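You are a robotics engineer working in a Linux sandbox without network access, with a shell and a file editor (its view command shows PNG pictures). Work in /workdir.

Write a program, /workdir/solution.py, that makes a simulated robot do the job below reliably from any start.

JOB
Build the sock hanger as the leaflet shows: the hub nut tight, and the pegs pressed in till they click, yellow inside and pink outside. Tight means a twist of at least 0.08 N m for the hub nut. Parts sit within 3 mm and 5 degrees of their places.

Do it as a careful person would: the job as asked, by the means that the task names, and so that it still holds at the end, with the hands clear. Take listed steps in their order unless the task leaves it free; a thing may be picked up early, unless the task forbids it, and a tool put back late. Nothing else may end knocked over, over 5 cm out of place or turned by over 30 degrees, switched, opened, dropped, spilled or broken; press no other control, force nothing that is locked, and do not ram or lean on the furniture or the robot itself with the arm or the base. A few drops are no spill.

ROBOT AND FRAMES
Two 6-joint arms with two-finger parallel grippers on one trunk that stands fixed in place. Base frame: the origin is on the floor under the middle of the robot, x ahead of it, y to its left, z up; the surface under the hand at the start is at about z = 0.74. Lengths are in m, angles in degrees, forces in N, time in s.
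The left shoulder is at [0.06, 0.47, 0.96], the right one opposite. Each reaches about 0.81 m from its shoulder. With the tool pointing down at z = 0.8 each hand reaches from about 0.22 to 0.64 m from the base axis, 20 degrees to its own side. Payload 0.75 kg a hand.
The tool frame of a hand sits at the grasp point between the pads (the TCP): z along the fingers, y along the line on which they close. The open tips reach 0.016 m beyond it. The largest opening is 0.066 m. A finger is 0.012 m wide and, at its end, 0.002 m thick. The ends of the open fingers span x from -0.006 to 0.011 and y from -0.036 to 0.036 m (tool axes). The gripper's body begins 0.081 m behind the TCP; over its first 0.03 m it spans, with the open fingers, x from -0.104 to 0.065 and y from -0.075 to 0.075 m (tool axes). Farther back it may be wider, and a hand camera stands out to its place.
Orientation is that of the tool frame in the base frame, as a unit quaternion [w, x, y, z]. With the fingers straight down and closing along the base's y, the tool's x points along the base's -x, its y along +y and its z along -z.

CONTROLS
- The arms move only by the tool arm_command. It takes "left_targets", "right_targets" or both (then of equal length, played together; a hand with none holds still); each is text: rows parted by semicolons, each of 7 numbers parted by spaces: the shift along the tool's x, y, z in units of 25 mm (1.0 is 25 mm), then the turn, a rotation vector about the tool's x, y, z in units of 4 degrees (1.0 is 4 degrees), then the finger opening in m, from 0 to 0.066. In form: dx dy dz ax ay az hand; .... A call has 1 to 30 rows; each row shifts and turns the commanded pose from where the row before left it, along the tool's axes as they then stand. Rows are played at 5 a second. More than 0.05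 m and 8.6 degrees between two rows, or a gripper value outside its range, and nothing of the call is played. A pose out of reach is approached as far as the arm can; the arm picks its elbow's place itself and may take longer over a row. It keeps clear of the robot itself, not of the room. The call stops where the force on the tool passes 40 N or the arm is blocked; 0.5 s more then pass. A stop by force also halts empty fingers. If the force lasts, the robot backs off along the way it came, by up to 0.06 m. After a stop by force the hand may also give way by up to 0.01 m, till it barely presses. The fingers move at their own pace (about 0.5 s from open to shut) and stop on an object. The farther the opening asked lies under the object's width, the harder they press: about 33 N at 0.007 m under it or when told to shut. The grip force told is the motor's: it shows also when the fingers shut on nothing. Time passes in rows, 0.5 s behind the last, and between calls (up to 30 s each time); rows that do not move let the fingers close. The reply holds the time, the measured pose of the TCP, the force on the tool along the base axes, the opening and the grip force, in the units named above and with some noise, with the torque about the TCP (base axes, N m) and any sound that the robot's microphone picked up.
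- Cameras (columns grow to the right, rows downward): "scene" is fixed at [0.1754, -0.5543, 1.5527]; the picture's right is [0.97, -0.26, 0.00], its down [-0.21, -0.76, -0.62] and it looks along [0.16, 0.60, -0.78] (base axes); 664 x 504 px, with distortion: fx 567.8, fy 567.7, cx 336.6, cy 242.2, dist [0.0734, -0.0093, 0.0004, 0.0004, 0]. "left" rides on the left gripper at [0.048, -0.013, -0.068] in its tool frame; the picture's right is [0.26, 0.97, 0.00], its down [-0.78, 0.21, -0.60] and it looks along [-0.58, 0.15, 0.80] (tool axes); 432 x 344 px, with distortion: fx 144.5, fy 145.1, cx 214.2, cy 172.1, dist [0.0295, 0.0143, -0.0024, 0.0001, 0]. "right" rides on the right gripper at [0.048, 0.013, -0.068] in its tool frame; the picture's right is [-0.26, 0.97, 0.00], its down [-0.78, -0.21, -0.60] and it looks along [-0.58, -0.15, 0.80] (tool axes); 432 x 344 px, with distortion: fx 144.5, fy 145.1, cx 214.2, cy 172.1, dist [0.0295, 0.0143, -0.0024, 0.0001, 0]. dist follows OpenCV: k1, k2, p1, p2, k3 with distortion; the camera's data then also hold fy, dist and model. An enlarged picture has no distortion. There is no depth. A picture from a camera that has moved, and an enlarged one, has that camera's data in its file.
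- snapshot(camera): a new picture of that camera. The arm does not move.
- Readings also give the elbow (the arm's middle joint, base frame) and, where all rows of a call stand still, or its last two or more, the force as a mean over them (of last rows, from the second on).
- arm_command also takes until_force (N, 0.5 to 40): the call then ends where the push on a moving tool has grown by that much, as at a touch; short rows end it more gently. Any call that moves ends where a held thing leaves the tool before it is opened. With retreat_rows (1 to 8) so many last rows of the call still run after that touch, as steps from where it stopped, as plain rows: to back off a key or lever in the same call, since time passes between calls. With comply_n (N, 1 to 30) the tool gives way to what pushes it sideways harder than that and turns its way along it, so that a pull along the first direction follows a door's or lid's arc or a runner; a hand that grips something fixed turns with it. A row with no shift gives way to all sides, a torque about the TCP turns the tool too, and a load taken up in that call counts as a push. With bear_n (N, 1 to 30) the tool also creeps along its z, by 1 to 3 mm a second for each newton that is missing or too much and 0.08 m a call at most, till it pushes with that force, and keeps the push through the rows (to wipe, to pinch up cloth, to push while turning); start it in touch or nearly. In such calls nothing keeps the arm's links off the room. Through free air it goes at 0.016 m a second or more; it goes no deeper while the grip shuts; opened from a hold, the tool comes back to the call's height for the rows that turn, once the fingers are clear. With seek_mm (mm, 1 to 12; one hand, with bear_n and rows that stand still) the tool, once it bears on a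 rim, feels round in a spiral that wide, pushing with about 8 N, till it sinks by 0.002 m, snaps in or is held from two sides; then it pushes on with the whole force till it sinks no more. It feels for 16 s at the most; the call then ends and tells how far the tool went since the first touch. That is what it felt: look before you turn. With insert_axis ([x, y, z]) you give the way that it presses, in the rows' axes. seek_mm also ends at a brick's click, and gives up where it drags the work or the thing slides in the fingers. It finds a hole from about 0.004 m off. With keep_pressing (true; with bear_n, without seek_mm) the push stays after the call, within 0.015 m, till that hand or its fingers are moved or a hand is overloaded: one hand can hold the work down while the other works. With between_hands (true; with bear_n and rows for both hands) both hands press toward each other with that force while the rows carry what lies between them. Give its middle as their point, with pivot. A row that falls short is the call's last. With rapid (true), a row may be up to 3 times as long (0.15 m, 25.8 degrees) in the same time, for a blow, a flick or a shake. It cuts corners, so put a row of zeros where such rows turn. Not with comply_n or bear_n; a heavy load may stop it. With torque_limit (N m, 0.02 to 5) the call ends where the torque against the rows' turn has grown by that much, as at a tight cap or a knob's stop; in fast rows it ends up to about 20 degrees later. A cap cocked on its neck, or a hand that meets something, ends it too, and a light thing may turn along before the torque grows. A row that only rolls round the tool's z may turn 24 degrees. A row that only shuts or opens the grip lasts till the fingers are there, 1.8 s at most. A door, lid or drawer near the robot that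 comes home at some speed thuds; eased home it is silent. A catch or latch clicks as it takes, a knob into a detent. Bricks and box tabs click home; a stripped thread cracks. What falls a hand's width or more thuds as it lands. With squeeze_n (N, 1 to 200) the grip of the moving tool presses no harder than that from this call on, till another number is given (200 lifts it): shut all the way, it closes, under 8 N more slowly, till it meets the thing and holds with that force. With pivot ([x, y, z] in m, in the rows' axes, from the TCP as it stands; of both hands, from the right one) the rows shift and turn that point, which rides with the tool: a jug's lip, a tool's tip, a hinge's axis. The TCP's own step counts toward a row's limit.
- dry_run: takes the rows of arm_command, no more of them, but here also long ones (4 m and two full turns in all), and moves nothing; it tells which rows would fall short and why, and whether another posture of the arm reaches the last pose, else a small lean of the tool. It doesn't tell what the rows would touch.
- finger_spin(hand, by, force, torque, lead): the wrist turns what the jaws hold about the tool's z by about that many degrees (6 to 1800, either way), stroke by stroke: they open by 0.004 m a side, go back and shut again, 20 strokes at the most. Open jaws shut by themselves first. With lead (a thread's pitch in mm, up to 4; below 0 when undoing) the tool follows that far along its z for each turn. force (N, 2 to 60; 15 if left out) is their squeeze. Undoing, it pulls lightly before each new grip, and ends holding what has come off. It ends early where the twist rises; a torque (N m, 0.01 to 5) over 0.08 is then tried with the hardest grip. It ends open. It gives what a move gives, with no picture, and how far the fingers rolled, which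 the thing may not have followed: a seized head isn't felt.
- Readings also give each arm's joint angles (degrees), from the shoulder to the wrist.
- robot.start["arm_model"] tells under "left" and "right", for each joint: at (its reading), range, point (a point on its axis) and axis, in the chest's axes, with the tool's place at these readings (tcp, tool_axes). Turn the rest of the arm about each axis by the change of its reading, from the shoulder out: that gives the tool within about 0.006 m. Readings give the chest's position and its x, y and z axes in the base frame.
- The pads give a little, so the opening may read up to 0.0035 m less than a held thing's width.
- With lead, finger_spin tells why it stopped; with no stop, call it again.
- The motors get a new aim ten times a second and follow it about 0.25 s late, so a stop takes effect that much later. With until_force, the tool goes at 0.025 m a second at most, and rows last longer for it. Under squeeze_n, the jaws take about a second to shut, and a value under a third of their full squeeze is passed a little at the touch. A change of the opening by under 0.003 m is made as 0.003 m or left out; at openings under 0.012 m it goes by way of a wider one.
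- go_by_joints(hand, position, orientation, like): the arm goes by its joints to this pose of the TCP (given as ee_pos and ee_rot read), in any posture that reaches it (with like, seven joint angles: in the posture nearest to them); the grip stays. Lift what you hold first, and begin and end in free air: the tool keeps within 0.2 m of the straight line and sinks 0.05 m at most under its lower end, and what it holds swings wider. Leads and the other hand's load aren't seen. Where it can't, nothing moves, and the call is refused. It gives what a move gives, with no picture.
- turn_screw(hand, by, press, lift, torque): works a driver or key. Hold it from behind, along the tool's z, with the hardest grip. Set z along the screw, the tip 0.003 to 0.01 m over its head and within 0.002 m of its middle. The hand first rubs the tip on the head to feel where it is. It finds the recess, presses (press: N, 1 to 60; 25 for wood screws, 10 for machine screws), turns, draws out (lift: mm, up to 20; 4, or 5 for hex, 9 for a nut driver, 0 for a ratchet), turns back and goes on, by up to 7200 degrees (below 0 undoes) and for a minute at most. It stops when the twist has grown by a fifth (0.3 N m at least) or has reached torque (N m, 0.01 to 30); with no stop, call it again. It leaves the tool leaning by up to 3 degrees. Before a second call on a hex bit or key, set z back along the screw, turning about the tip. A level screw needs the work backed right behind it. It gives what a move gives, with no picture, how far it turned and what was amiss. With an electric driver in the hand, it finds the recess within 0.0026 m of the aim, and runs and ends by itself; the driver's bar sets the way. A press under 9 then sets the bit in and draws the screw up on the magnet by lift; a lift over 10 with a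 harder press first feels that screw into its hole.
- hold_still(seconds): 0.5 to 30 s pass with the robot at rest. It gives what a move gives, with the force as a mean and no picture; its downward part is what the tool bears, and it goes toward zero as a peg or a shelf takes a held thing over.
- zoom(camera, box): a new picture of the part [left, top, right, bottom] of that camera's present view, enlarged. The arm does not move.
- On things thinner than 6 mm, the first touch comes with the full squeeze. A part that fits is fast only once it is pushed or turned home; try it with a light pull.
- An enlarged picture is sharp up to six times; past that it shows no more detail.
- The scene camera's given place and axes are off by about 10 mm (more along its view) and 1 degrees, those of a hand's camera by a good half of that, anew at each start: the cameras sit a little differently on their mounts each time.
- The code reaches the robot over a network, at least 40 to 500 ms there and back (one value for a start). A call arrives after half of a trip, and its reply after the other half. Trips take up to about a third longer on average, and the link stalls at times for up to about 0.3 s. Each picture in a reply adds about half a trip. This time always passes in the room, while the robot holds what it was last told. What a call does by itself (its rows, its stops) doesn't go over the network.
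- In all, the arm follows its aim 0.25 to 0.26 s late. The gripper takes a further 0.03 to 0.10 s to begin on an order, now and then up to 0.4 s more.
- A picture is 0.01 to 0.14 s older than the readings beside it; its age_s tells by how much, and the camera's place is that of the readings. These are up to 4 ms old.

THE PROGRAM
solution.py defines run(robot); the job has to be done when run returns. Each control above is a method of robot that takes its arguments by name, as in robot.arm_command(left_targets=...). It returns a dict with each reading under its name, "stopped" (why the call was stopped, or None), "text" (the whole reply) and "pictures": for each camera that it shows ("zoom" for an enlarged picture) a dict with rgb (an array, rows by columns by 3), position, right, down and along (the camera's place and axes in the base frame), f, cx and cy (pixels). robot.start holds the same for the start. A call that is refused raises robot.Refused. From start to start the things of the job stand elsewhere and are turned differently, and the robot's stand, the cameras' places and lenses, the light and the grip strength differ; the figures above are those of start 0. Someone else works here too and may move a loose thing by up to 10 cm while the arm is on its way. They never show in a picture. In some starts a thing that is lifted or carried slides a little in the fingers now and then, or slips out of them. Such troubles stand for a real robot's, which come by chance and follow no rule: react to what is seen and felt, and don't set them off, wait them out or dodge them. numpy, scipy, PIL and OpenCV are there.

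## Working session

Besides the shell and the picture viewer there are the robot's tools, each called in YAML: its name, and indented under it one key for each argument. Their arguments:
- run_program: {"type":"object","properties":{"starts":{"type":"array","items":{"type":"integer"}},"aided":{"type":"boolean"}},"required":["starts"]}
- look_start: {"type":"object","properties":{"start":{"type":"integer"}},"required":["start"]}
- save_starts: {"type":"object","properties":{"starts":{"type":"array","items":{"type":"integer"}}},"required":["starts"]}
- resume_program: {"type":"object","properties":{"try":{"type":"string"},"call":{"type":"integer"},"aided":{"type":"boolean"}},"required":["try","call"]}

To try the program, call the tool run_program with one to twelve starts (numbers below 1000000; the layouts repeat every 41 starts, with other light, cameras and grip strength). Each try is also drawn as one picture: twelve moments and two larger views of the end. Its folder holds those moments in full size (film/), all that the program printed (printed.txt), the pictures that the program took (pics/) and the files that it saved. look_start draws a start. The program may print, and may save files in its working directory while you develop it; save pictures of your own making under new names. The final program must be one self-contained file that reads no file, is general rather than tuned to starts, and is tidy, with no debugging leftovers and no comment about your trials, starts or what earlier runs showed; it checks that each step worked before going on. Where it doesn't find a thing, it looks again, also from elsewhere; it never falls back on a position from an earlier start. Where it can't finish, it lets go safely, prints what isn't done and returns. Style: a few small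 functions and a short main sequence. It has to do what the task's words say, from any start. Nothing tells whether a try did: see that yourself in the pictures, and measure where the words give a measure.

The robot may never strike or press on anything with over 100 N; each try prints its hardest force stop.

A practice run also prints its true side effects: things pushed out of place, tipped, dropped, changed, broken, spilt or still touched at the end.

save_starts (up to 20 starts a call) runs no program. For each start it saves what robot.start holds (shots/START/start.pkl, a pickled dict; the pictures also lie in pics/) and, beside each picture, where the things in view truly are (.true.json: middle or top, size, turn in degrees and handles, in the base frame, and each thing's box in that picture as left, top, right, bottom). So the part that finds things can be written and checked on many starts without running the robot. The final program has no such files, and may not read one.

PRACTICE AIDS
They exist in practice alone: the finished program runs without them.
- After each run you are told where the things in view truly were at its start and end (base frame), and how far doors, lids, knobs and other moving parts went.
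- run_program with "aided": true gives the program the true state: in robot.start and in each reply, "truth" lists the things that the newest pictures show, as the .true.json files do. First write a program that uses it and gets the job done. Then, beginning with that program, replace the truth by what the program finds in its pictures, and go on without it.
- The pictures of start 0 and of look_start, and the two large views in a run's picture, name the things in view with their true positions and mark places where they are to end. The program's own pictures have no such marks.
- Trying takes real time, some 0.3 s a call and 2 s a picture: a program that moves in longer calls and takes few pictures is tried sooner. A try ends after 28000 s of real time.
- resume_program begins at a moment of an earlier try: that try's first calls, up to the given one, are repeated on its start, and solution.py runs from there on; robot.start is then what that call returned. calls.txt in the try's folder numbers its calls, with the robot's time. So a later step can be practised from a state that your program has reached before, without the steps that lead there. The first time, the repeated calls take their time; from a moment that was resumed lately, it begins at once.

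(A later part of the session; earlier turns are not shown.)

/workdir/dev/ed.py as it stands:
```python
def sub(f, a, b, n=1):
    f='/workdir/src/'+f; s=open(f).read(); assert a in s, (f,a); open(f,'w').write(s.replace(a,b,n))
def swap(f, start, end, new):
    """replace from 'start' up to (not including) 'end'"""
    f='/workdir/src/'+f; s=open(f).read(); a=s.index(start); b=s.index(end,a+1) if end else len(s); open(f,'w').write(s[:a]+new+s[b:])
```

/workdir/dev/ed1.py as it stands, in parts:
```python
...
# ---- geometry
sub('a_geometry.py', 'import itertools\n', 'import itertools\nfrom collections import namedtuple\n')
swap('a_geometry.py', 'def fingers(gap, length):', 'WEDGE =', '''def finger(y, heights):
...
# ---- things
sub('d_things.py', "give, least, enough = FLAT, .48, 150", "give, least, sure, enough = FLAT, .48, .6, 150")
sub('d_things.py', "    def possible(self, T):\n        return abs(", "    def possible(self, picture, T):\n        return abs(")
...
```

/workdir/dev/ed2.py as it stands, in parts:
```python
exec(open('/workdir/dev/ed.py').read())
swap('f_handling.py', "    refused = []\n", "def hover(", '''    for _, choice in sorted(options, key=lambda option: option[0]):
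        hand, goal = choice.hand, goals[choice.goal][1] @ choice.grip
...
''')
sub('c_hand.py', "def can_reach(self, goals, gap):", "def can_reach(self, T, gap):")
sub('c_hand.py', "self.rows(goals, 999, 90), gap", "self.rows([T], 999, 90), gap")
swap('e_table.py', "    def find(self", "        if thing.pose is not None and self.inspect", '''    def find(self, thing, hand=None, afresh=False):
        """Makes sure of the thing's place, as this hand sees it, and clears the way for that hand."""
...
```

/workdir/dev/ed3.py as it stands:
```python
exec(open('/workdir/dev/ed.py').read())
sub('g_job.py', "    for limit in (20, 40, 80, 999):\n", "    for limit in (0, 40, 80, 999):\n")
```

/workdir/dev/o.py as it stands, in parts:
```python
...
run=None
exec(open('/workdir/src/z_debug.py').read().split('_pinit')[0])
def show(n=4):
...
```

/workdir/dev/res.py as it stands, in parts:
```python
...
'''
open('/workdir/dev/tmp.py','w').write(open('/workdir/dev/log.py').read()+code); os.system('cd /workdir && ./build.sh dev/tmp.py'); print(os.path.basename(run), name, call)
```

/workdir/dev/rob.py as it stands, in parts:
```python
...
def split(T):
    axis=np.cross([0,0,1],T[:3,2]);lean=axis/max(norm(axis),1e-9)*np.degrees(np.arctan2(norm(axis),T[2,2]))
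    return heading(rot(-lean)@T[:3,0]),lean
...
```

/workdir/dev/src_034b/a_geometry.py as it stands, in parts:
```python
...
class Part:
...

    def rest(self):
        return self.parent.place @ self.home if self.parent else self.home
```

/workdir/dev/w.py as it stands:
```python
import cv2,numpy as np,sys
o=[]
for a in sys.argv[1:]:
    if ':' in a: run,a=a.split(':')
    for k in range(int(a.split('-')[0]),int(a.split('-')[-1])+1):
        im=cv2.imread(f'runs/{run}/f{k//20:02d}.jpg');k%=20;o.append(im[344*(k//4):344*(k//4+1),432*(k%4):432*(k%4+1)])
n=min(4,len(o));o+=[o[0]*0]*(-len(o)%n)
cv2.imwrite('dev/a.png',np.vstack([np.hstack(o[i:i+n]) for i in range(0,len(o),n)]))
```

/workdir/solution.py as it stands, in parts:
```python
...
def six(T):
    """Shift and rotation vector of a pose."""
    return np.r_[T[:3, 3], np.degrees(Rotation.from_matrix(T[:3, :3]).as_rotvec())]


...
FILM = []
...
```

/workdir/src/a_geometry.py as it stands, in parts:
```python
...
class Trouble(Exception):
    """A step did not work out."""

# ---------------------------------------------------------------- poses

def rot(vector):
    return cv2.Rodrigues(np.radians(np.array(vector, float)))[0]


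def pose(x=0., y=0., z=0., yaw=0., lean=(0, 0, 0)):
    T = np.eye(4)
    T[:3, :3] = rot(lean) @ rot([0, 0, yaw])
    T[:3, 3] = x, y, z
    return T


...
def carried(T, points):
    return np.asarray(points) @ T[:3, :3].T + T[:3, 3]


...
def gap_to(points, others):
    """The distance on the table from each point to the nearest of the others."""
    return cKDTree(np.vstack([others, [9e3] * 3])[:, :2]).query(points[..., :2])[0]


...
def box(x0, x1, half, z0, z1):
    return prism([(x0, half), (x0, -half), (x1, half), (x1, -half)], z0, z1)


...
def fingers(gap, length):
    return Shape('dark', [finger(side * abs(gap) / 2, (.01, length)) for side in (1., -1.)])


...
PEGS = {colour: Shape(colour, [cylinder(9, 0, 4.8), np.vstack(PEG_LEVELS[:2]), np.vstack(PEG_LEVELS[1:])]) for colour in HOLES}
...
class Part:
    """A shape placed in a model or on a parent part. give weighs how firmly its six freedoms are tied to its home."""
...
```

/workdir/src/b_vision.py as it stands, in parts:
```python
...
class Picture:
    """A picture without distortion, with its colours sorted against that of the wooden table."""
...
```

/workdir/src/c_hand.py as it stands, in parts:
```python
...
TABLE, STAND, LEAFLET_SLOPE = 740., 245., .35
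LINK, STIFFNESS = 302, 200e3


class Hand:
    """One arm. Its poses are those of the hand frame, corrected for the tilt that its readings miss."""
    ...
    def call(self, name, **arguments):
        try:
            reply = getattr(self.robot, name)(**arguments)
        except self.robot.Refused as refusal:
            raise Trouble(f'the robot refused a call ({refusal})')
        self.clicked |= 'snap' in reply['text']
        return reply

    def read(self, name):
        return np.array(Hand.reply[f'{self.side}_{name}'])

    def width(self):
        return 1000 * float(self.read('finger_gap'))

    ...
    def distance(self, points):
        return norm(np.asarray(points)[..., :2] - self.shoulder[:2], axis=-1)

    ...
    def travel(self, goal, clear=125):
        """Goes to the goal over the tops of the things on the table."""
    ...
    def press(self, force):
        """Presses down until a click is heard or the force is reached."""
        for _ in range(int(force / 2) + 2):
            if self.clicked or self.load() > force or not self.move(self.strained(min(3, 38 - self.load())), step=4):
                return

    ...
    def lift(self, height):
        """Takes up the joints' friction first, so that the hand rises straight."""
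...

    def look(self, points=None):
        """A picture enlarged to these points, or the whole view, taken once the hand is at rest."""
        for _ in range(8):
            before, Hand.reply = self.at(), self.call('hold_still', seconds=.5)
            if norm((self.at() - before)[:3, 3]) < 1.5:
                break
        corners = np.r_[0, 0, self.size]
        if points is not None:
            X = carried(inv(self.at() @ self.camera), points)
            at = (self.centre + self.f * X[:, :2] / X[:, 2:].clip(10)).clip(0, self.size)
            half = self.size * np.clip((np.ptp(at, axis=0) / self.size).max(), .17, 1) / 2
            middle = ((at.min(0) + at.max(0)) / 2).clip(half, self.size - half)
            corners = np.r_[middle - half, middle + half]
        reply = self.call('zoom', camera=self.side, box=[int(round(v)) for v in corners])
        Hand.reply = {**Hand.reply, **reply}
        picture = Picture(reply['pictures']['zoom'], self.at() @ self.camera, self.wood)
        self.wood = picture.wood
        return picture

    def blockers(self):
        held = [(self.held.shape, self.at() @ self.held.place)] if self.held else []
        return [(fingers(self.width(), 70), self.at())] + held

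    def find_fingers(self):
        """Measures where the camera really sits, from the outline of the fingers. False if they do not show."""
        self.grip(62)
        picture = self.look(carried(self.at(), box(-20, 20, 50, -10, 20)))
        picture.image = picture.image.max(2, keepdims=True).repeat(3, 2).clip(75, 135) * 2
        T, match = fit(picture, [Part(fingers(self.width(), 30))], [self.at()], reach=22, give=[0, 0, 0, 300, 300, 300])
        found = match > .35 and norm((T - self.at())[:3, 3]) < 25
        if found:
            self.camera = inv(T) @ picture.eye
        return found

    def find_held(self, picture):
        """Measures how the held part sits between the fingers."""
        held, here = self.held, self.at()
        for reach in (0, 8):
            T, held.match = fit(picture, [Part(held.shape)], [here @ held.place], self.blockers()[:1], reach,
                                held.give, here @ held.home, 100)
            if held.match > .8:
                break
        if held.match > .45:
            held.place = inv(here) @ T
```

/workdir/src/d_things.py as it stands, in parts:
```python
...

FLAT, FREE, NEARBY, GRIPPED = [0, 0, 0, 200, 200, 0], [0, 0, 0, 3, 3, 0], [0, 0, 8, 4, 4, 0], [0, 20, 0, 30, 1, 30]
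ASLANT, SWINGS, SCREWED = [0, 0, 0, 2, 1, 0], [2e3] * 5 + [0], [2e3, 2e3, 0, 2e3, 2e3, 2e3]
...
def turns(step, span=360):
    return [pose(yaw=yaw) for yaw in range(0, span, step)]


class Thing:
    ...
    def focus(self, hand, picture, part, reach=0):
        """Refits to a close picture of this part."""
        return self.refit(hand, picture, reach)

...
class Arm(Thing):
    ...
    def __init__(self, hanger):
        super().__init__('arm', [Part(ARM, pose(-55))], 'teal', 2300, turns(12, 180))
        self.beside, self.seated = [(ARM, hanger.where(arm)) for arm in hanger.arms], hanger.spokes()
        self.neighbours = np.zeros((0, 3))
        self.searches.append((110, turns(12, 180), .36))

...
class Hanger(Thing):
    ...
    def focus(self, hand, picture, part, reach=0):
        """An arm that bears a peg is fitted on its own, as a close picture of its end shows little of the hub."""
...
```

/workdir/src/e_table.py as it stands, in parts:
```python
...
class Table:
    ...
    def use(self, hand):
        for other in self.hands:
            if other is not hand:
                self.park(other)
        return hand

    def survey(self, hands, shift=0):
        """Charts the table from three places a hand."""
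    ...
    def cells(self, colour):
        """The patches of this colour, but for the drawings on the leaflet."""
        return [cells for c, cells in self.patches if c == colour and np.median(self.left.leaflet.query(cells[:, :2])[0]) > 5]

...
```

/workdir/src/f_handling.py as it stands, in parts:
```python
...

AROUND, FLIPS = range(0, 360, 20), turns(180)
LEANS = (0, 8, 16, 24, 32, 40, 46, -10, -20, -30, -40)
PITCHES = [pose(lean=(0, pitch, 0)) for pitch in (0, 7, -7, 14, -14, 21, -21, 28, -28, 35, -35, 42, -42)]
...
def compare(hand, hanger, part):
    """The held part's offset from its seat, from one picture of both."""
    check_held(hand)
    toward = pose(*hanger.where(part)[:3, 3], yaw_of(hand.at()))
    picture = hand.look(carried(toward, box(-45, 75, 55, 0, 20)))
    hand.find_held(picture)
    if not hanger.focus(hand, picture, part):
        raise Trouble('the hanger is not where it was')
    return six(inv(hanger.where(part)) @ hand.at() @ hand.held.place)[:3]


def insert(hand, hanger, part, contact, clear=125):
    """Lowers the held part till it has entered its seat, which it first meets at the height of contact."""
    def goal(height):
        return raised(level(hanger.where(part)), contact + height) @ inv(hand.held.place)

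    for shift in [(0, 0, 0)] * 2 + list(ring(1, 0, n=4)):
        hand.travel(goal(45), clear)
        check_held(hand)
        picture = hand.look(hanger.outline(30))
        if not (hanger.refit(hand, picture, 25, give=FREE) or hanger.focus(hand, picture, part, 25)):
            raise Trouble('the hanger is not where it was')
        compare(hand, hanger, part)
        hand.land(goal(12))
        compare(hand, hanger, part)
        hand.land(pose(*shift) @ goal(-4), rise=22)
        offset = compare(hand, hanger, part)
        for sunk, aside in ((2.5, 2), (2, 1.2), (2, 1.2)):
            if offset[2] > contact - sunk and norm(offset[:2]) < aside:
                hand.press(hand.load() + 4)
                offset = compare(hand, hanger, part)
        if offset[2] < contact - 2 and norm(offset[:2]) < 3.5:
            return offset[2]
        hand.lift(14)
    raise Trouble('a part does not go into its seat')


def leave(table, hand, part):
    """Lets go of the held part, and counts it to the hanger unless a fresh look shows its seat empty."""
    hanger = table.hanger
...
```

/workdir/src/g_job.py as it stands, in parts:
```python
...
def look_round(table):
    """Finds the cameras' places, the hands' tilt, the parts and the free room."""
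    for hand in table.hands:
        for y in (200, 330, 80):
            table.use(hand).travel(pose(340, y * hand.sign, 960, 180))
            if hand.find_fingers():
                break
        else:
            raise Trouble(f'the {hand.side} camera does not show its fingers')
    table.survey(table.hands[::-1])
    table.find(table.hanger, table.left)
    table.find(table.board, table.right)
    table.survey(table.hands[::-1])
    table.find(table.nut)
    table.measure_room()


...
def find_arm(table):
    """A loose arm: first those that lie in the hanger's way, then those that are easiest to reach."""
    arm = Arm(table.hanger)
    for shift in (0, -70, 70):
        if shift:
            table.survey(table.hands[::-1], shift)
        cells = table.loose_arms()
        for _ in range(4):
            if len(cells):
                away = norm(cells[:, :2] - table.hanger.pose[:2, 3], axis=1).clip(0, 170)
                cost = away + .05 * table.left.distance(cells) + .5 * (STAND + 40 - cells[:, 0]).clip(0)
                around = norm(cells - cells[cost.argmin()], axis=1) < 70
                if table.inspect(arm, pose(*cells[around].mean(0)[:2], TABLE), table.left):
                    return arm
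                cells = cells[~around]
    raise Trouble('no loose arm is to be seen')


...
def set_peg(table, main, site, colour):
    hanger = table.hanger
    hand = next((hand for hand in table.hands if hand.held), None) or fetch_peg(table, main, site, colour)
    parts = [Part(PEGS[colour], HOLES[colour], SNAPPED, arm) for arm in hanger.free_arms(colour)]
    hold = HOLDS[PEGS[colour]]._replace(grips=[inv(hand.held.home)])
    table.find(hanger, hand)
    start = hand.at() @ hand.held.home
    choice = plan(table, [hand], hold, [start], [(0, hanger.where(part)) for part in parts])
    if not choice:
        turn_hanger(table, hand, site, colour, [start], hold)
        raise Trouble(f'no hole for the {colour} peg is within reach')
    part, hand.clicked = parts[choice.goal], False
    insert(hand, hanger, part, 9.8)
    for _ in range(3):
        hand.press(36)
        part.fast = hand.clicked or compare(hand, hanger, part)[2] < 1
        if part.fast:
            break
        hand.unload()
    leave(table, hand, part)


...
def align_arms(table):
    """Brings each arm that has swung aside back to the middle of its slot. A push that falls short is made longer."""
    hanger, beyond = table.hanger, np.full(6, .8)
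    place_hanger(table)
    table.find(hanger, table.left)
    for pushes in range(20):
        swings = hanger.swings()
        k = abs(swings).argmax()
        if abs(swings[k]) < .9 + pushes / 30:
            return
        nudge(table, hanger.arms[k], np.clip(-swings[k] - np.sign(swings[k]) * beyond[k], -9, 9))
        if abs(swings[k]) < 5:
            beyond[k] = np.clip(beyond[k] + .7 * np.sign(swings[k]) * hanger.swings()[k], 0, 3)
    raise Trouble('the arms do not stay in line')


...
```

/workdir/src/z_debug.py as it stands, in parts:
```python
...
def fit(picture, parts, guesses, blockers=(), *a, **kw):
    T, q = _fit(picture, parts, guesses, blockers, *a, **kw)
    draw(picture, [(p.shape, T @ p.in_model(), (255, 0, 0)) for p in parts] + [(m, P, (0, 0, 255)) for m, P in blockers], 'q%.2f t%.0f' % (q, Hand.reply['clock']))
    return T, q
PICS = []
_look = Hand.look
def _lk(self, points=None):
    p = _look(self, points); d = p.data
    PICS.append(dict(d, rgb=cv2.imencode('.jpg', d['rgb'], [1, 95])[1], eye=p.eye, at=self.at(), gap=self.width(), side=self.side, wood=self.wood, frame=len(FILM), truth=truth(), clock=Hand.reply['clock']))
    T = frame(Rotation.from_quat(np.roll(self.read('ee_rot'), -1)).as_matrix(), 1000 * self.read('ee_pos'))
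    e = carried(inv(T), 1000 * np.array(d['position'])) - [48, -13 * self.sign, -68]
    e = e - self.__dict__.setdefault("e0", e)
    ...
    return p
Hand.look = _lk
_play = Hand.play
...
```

View /workdir/dev/a.png

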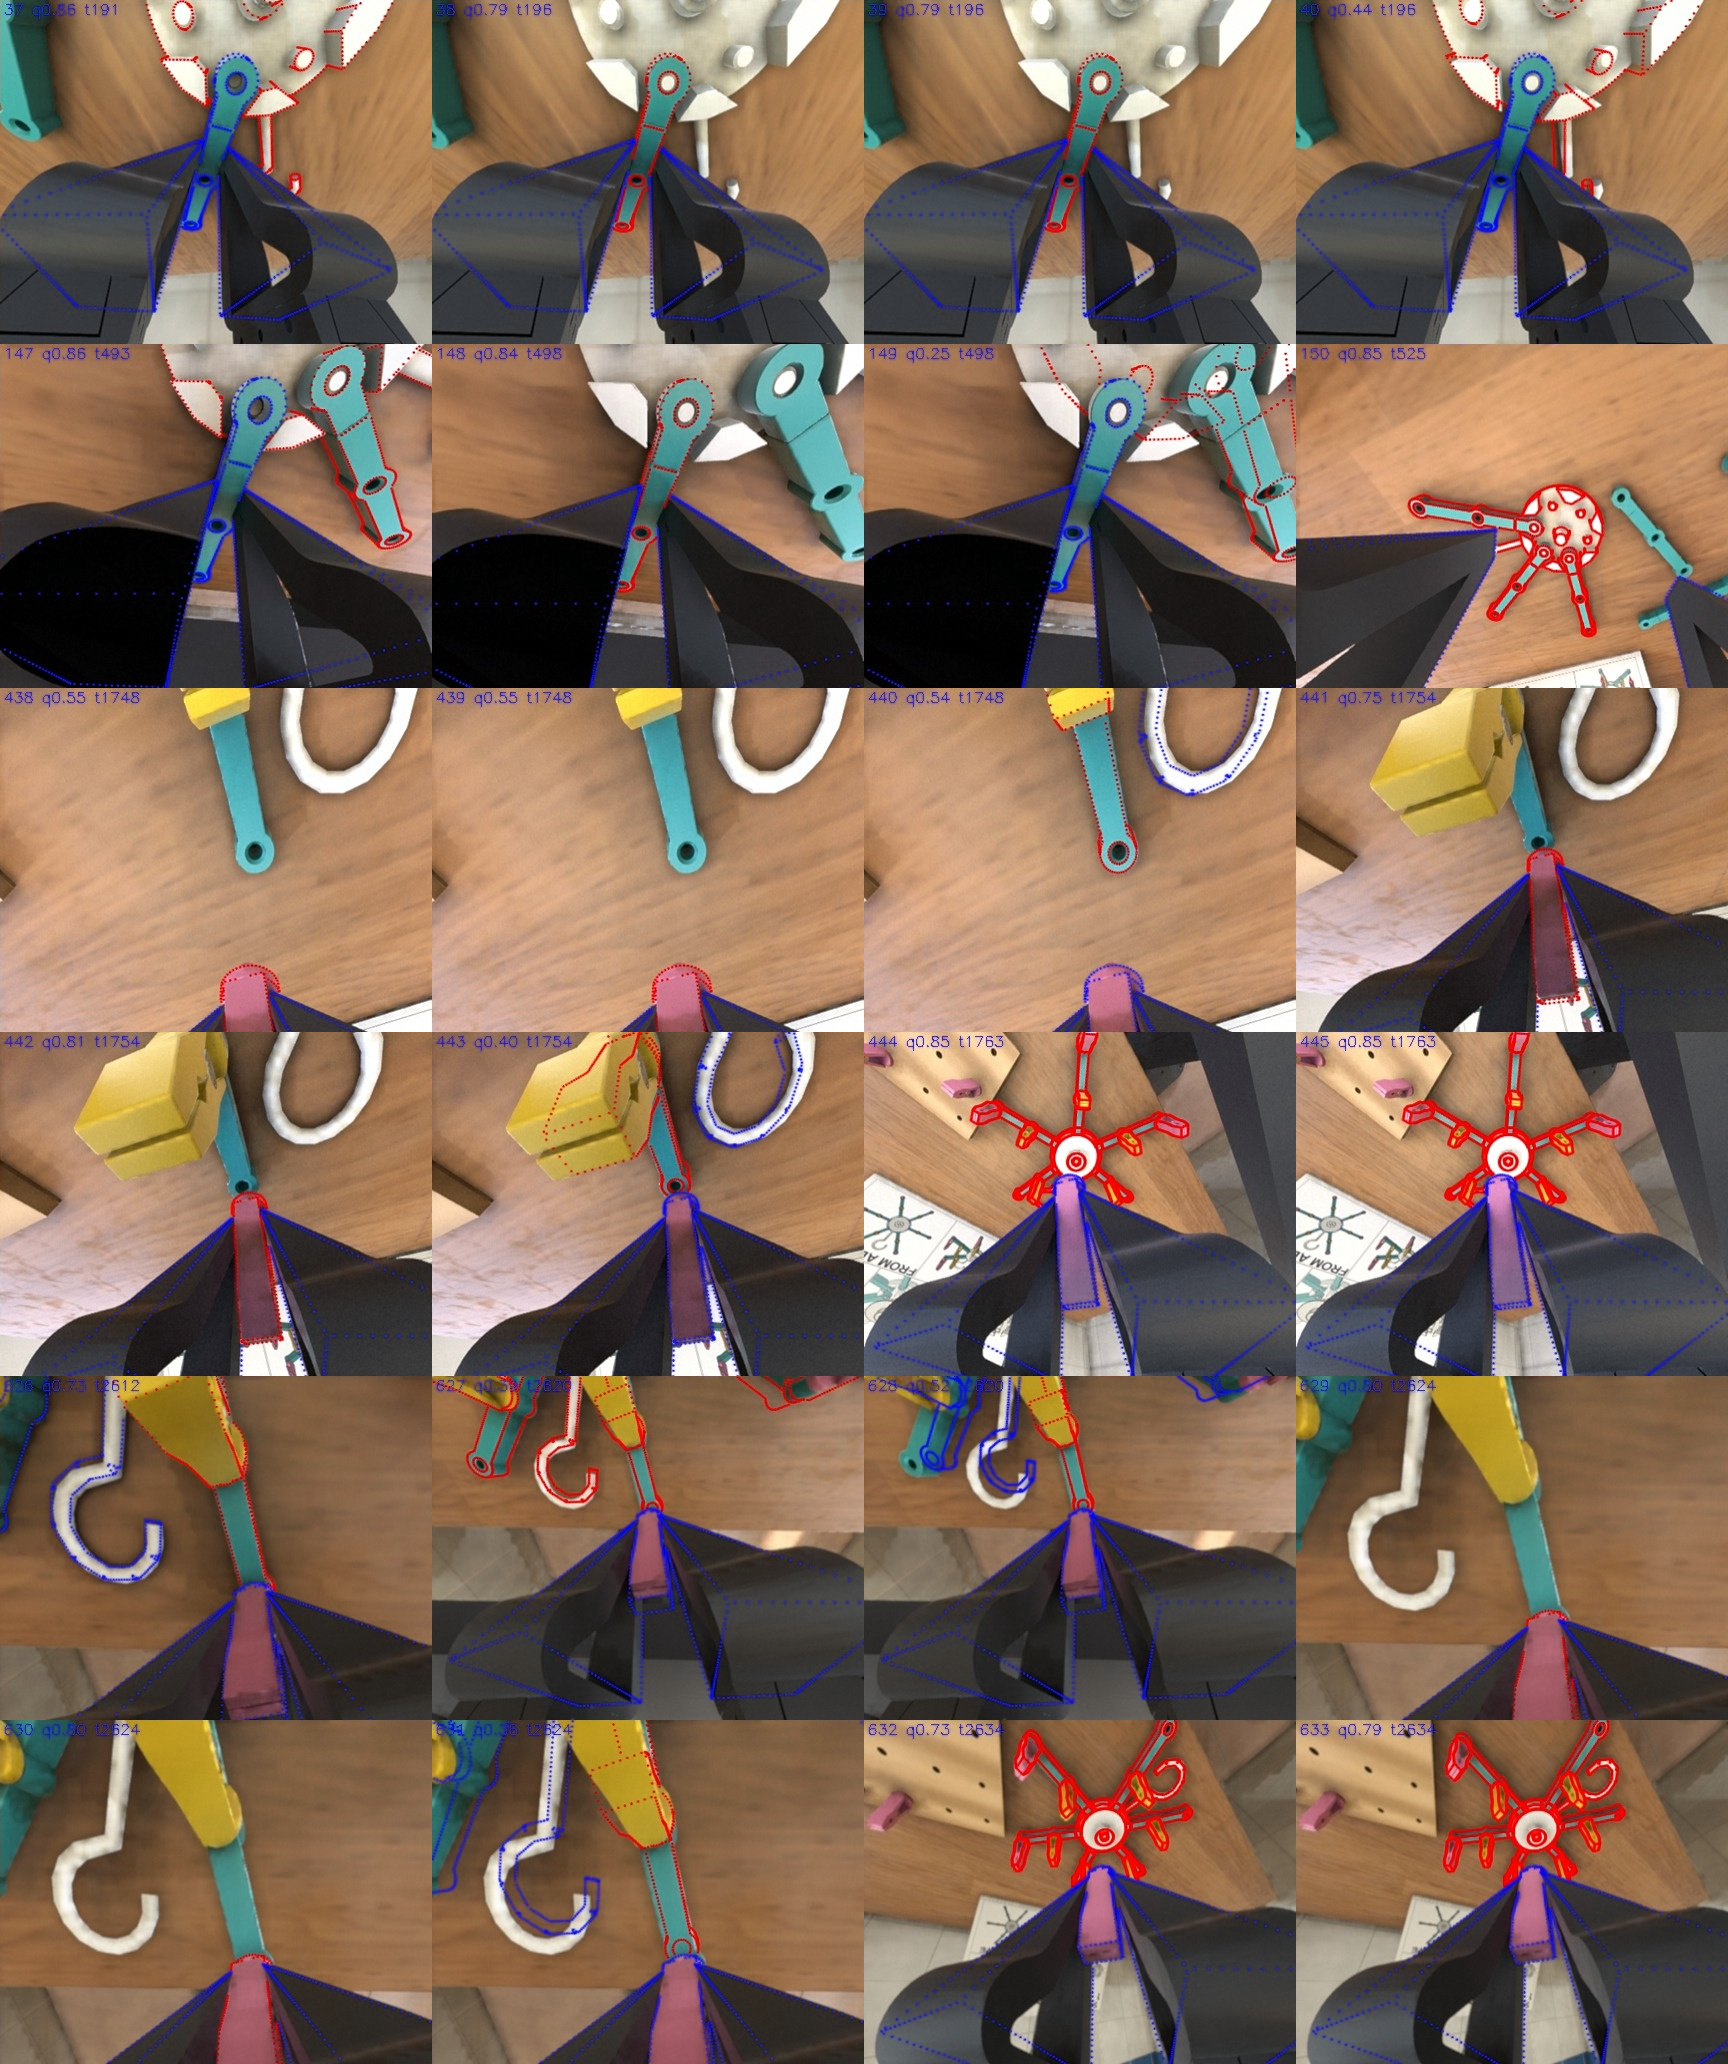

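```bash
cd /workdir; grep -n "" runs/044_start25/log.txt | sed -n '48,66p;112,128p' | cut -c1-150; python dev/w.py 044_start25:188-191 044_start25:199-202 044_start25:308-315
```

```text
48:  compare f138 t450 [-0.6 -0.2  6.2] q0.88 0.80 F2 [-0.1  0.7 -1. ]
49:  compare f140 t453 [-0.1 -0.4 -0.4] q0.85 0.81 F6 [-0.1  0.6 -1. ]
50: inspect hub f143 t469 [498.8 391.3] True q0.84 left [501.3 384.5 742.5] 121 [0.2 1.2 0.8 0.6]
51:  leave f143 t469 q0.84 part 0.86 teal False [ 0.  -0.   0.   0.   0.   0.6]
52:== seat_arm call 351 t469
53: inspect arm f164 t492 [534.1 337.6] True q0.91 left [667.5 437.6 740.4] 67 (0, array([0., 0.]), 0)
54:   plan None calls 0 cpu 0.0 [646.2 386.9] (25, 999)
55:  hover f166 t507 left arm q0.89 lean 16 stretch 557 off [-0.7  0.6  0.7]
56:  take f166 t513 left arm [646.4 390.2 740.3] q0.89 gap 11.2 lean 16 [-0.5  0.  -0.7]
57:  set_down f166 t520 [-0.4 -1.2  1.4 -0.3 -0.2 -0.1] F10
58:  put f166 t526 [505.8 535.4 740.4] 10 height 48
59: inspect arm f176 t532 [560. 545.] True q0.79 left [563.6 547.4 742.4] 9 (0, array([0., 0.]), 0)
60:  hover f178 t544 left arm q0.83 lean 0 stretch 507 off [ 1.7  0.9 -1.6]
61:  take f178 t553 left arm [508.9 541.1 743.1] q0.83 gap 10.8 lean 0 [1.7 0.9 1.6]
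62:  compare f181 t560 [ 1.9 -6.2 56.3] q0.85 0.79 F-3 [1.5 1.8 0.1]
63:  compare f183 t564 [ 1.2 -5.2 32.3] q0.91 0.83 F2 [1.4 2.  0.4]
64:  compare f185 t568 [-0.3  0.3  7.1] q0.87 0.86 F1 [1.3 2.5 0.6]
65:  compare f187 t572 [-0.2 -0.2  0.2] q0.89 0.80 F7 [1.6 1.7 0.3]
66: inspect hub f190 t589 [495.8 385.4] True q0.85 left [502.3 385.4 742.3] 122 [-0.2  0.8  0.5 -0.  -0.3]
112:== seat_arm call 704 t958
113: inspect hub f307 t966 [502.4 385.8] True q0.85 left [502.3 385.4 742.2] 122 [-0.1  0.8  0.5 -0.  -0.3]
114: inspect arm f310 t981 [536.  341.5] False q0.44 
115: inspect arm f313 t985 [495.6 447.9] False q0.93 
116: inspect arm f316 t989 [530.2 503.3] False q0.92 
117: inspect arm f319 t994 [539.2 272.8] False q0.50 
118: inspect arm f322 t1028 [537.2 343.1] False q0.48 
119: inspect arm f325 t1032 [500.8 447.4] False q0.92 
120: inspect arm f328 t1036 [530.1 506.7] False q0.87 
121: inspect arm f331 t1041 [539.9 273.4] False q0.53 
122: inspect arm f334 t1072 [535.3 339.2] False q0.83 
123: inspect arm f337 t1075 [538.4 272.6] False q0.54 
124: inspect arm f347 t1082 [345.8 420.9] True q0.92 left [337.2 437.8 742.3] -92 (0, array([0., 0.]), 10)
125:  hover f349 t1096 left arm q0.81 lean 0 stretch 350 off [ 0.4 -0.5 -0.2]
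126:  take f349 t1104 left arm [336.3 491.3 744.7] q0.81 gap 10.8 lean 0 [ 1.4 -0.7  0.9]
127:  compare f352 t1110 [-1.1 -3.7 57.3] q0.84 0.82 F-0 [ 1.3 -1.3 -1.4]
128:  compare f354 t1115 [ 4.9 -1.7 25.3] q0.85 0.83 F2 [ 1.3 -1.3 -1.5]
```

View /workdir/dev/a.png

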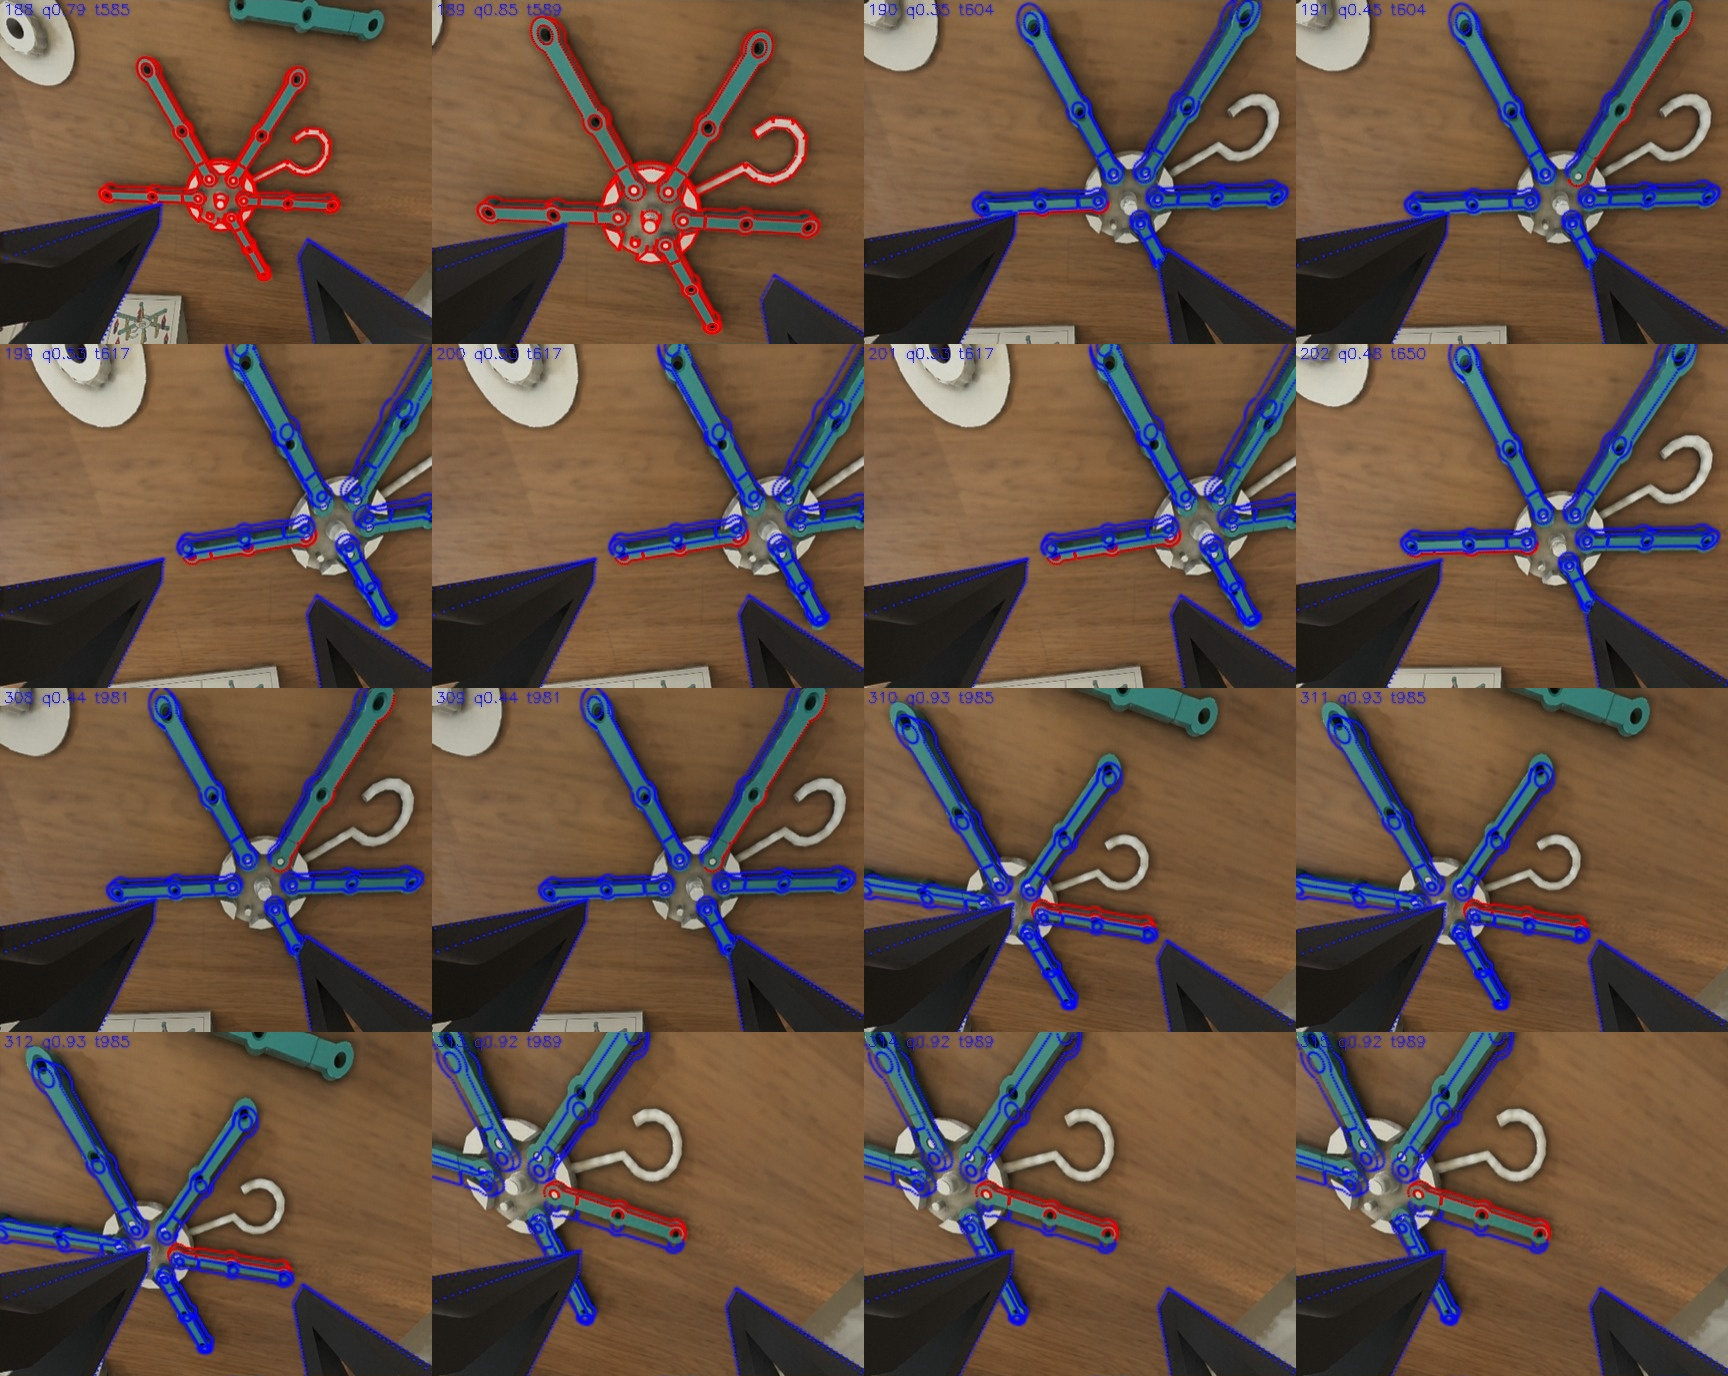

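```bash
cd /workdir; cp -r src dev/src_044; python - <<'E'
exec(open('/workdir/dev/ed.py').read())
swap('c_hand.py', "    def look(self, points=None):", "    def blockers(self):", '''    def rest(self):
        for _ in range(8):
            before, Hand.reply = self.at(), self.call('hold_still', seconds=.5)
            if norm((self.at() - before)[:3, 3]) < 1.5:
                return

    def zoom(self, points):
        """A picture enlarged to these points of the hand frame, or the whole view."""
        corners = np.r_[0, 0, self.size]
        if len(points):
            X = carried(inv(self.camera), points)
            at = (self.centre + self.f * X[:, :2] / X[:, 2:].clip(10)).clip(0, self.size)
            half = self.size * np.clip((np.ptp(at, axis=0) / self.size).max(), .17, 1) / 2
            middle = ((at.min(0) + at.max(0)) / 2).clip(half, self.size - half)
            corners = np.r_[middle - half, middle + half]
        reply = self.call('zoom', camera=self.side, box=[int(round(v)) for v in corners])
        Hand.reply = {**Hand.reply, **reply}
        picture = Picture(reply['pictures']['zoom'], self.at() @ self.camera, self.wood)
        self.wood = picture.wood
        return picture

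    def look(self, points=NOTHING):
        self.rest()
        return self.zoom(carried(inv(self.at()), points))

''')
swap('c_hand.py', "    def find_fingers(self):", None, '''    def find_fingers(self):
        """Measures where the camera really sits, from the fingers' outline: all that stays grey before several backgrounds."""
        self.gap, background = 62, 0
        for count, (x, y, yaw) in enumerate(((340, 200, 0), (360, 300, 20), (380, 110, -20), (330, 360, -30), (320, 150, 30))):
            self.travel(pose(x, y * self.sign, 960, 180 + yaw * self.sign))
            self.rest()
            picture = self.zoom(box(-22, 22, 54, -10, 20))
            background = np.maximum(background, np.maximum(picture.image @ [1, 0, -1], picture.image.min(2) - 120))
            if count >= 2:
                picture.image, picture.masks['dark'] = np.dstack([2 * background.clip(20, 70)] * 3), background < 45
                T = here = self.at()
                for reach in (22, 6):
                    T, match = fit(picture, [Part(fingers(self.width(), 30))], [T], (), reach, [0, 0, 0, 5, 5, 5], here)
                if match > .41 and norm((T - here)[:3, 3]) < 25:
                    self.camera = inv(T) @ picture.eye
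                    return
        raise Trouble(f'the {self.side} camera does not show its fingers')

    def find_held(self, picture):
        """Measures how the held part sits between the fingers."""
        held, here, held.match = self.held, self.at(), .45
        for reach, give, doubt in ((0, GRIPPED, 0), (8, GRIPPED, 0), (8, OFF_CENTRE, .15)):
            if held.match + doubt < .8:
                T, match = fit(picture, [Part(held.shape)], [here @ held.place], self.blockers()[:1], reach, give, here @ held.home, 100)
                if match - doubt > held.match:
                    held.place, held.match = inv(here) @ T, match


''')
sub('c_hand.py', "LINK, STIFFNESS = 302, 200e3\n", "LINK, STIFFNESS = 302, 200e3\nGRIPPED, OFF_CENTRE = [0, 20, 0, 30, 1, 30], [0, .3, 0, 30, 1, 30]\n")
sub('d_things.py', "FLAT, FREE, NEARBY, GRIPPED = [0, 0, 0, 200, 200, 0], [0, 0, 0, 3, 3, 0], [0, 0, 8, 4, 4, 0], [0, 20, 0, 30, 1, 30]", "FLAT, FREE, NEARBY = [0, 0, 0, 200, 200, 0], [0, 0, 0, 3, 3, 0], [0, 0, 8, 4, 4, 0]")
sub('a_geometry.py', "# ---------------------------------------------------------------- poses\n", "# ---------------------------------------------------------------- poses\n\nNOTHING = np.zeros((0, 3))\n\n")
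for f in ('d_things.py','e_table.py'):
    s=open('/workdir/src/'+f).read().replace('np.zeros((0, 3))','NOTHING'); open('/workdir/src/'+f,'w').write(s)
swap('g_job.py', "        for y in (200, 330, 80):", "    table.survey(table.hands[::-1])", "        table.use(hand).find_fingers()\n")
sub('f_handling.py', '''    picture = hand.look(carried(toward, box(-45, 75, 55, 0, 20)))
    hand.find_held(picture)
    if not hanger.focus(hand, picture, part):
''', '''    picture = hand.look(np.vstack([carried(toward, box(-45, 75, 55, 0, 20)), carried(hand.at() @ hand.held.place, part.shape.middle)]))
    hand.find_held(picture)
    if not (hanger.focus(hand, picture, part) and hanger.match > .62 or hanger.focus(hand, picture, part, 12)):
''')
sub('f_handling.py', '''        if offset[2] < contact - 2 and norm(offset[:2]) < 3.5:
            return offset[2]
        hand.lift(14)
''', '''        if offset[2] < contact - 2 and norm(offset[:2]) < 3.5:
            return offset[2]
        if part.shape.colour in PEGS and norm(offset[:2]) < 4.5:
            hand.press(CLICK)  # A peg that has entered unseen would lift the hanger.
            if hand.clicked:
                return 0
        hand.lift(14)
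''')
sub('f_handling.py', "AROUND, FLIPS = range(0, 360, 20), turns(180)\n", "AROUND, FLIPS, CLICK = range(0, 360, 20), turns(180), 36\n")
sub('g_job.py', "hand.press(36)", "hand.press(CLICK)")
sub('g_job.py', '''        for _ in range(4):
            if len(cells):
                away = norm(cells[:, :2] - table.hanger.pose[:2, 3], axis=1).clip(0, 170)
                cost = away + .05 * table.left.distance(cells) + .5 * (STAND + 40 - cells[:, 0]).clip(0)
''', '''        for _ in range(10):
            if len(cells):
                cost = norm(cells[:, :2] - table.hanger.pose[:2, 3], axis=1).clip(0, 170) + 20 * (45 - gap_to(cells, arm.seated)).clip(0)
                cost += .05 * table.left.distance(cells) + .5 * (STAND + 40 - cells[:, 0]).clip(0)
''')
s=open('/workdir/src/z_debug.py').read()
s=s.replace("_look = Hand.look\ndef _lk(self, points=None):","_look = Hand.zoom\ndef _lk(self, points):").replace("Hand.look = _lk","Hand.zoom = _lk")
open('/workdir/src/z_debug.py','w').write(s)
E
python - <<'E'
import glob,re
for f in sorted(glob.glob('/workdir/runs/044_*/log.txt')):
    t=open(f).read().split('== ')
    def att(b): return len([1 for m in re.finditer(r'compare f\d+ t\d+ \[\s*(\S+)\s+(\S+)\s+(\S+?)\s*\]',b) if float(m.group(3))>44])
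    print(f[-18:-8],'arm',[att(b) for b in t if b.startswith('seat_arm')],'nut',[att(b) for b in t if b.startswith('start_nut')],'peg',[att(b) for b in t if b.startswith('set_peg')], 'nudges',open(f).read().count('nudge'))
E
```

```text
44_start11 arm [1, 1, 1, 1, 1, 1] nut [1] peg [1, 1, 1, 1, 1, 1, 1, 1, 1, 1, 1, 1] nudges 10
44_start17 arm [1, 1, 1, 1, 1, 1] nut [1] peg [0, 1, 1, 0, 1, 1, 0, 0, 0, 1, 1, 0, 0, 0, 0, 0, 0, 0] nudges 0
44_start18 arm [1, 1, 1, 1, 1, 1] nut [1] peg [2, 1, 1, 1, 1, 1, 1, 1, 1, 1, 1, 1] nudges 4
044_start2 arm [1, 1, 1, 1, 1, 1] nut [1] peg [1, 1, 1, 1, 3, 1, 1, 1, 1, 1, 1, 1] nudges 9
44_start21 arm [1, 1, 1, 1, 1, 1, 1] nut [1] peg [1, 1, 1, 1, 1, 3, 1, 1, 1, 1, 1, 1, 1] nudges 11
44_start25 arm [1, 1, 1, 1, 1, 0, 0, 0, 1] nut [1] peg [1, 1, 1, 1, 1, 1, 2, 1, 1, 2, 0, 1, 4, 1] nudges 7
44_start27 arm [1, 1, 1, 1, 1, 1] nut [1] peg [1, 1, 1, 1, 1, 0, 0, 1, 1, 1, 1, 1, 1, 2] nudges 10
44_start29 arm [1, 1, 1, 1, 1, 1] nut [1] peg [3, 0, 0, 0, 0, 0, 0, 0] nudges 0
44_start32 arm [1, 1, 1, 2, 0, 1, 1, 1] nut [1] peg [1, 1, 1, 1, 1, 1, 1, 1, 1, 1, 1, 1] nudges 8
44_start37 arm [1, 1, 1, 1, 1, 1] nut [1] peg [1, 1, 1, 1, 1, 1, 1, 1, 1, 1, 1, 1] nudges 8
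044_start5 arm [1, 0, 1, 1, 0, 1, 1] nut [1] peg [1, 1, 1, 1, 1, 1, 1, 1, 1, 1, 1, 1] nudges 7
044_start9 arm [1, 1, 1, 1, 1, 1] nut [1] peg [1, 1, 1, 1, 1, 1, 1, 1, 1, 1, 1, 1] nudges 7
```

```bash
cd /workdir; python - <<'E'
exec(open('/workdir/dev/ed.py').read())
sub('g_job.py', "for pushes in range(20):", "for pushes in range(28):")
sub('g_job.py', "< .9 + pushes / 30:", "< .85 + pushes / 50:")
s=open('/workdir/dev/log.py').read()
s+='''_ff = Hand.find_fingers
def _f(self):
    c = self.camera; _ff(self); print('fingers', self.side, six(self.camera @ inv(c)), 'f%d' % len(FILM))
Hand.find_fingers = _f
'''
open('/workdir/dev/log.py','w').write(s)
E
./build.sh dev/log.py; python -m pyflakes solution.py 2>/dev/null | head
```

```text
(no output)
```

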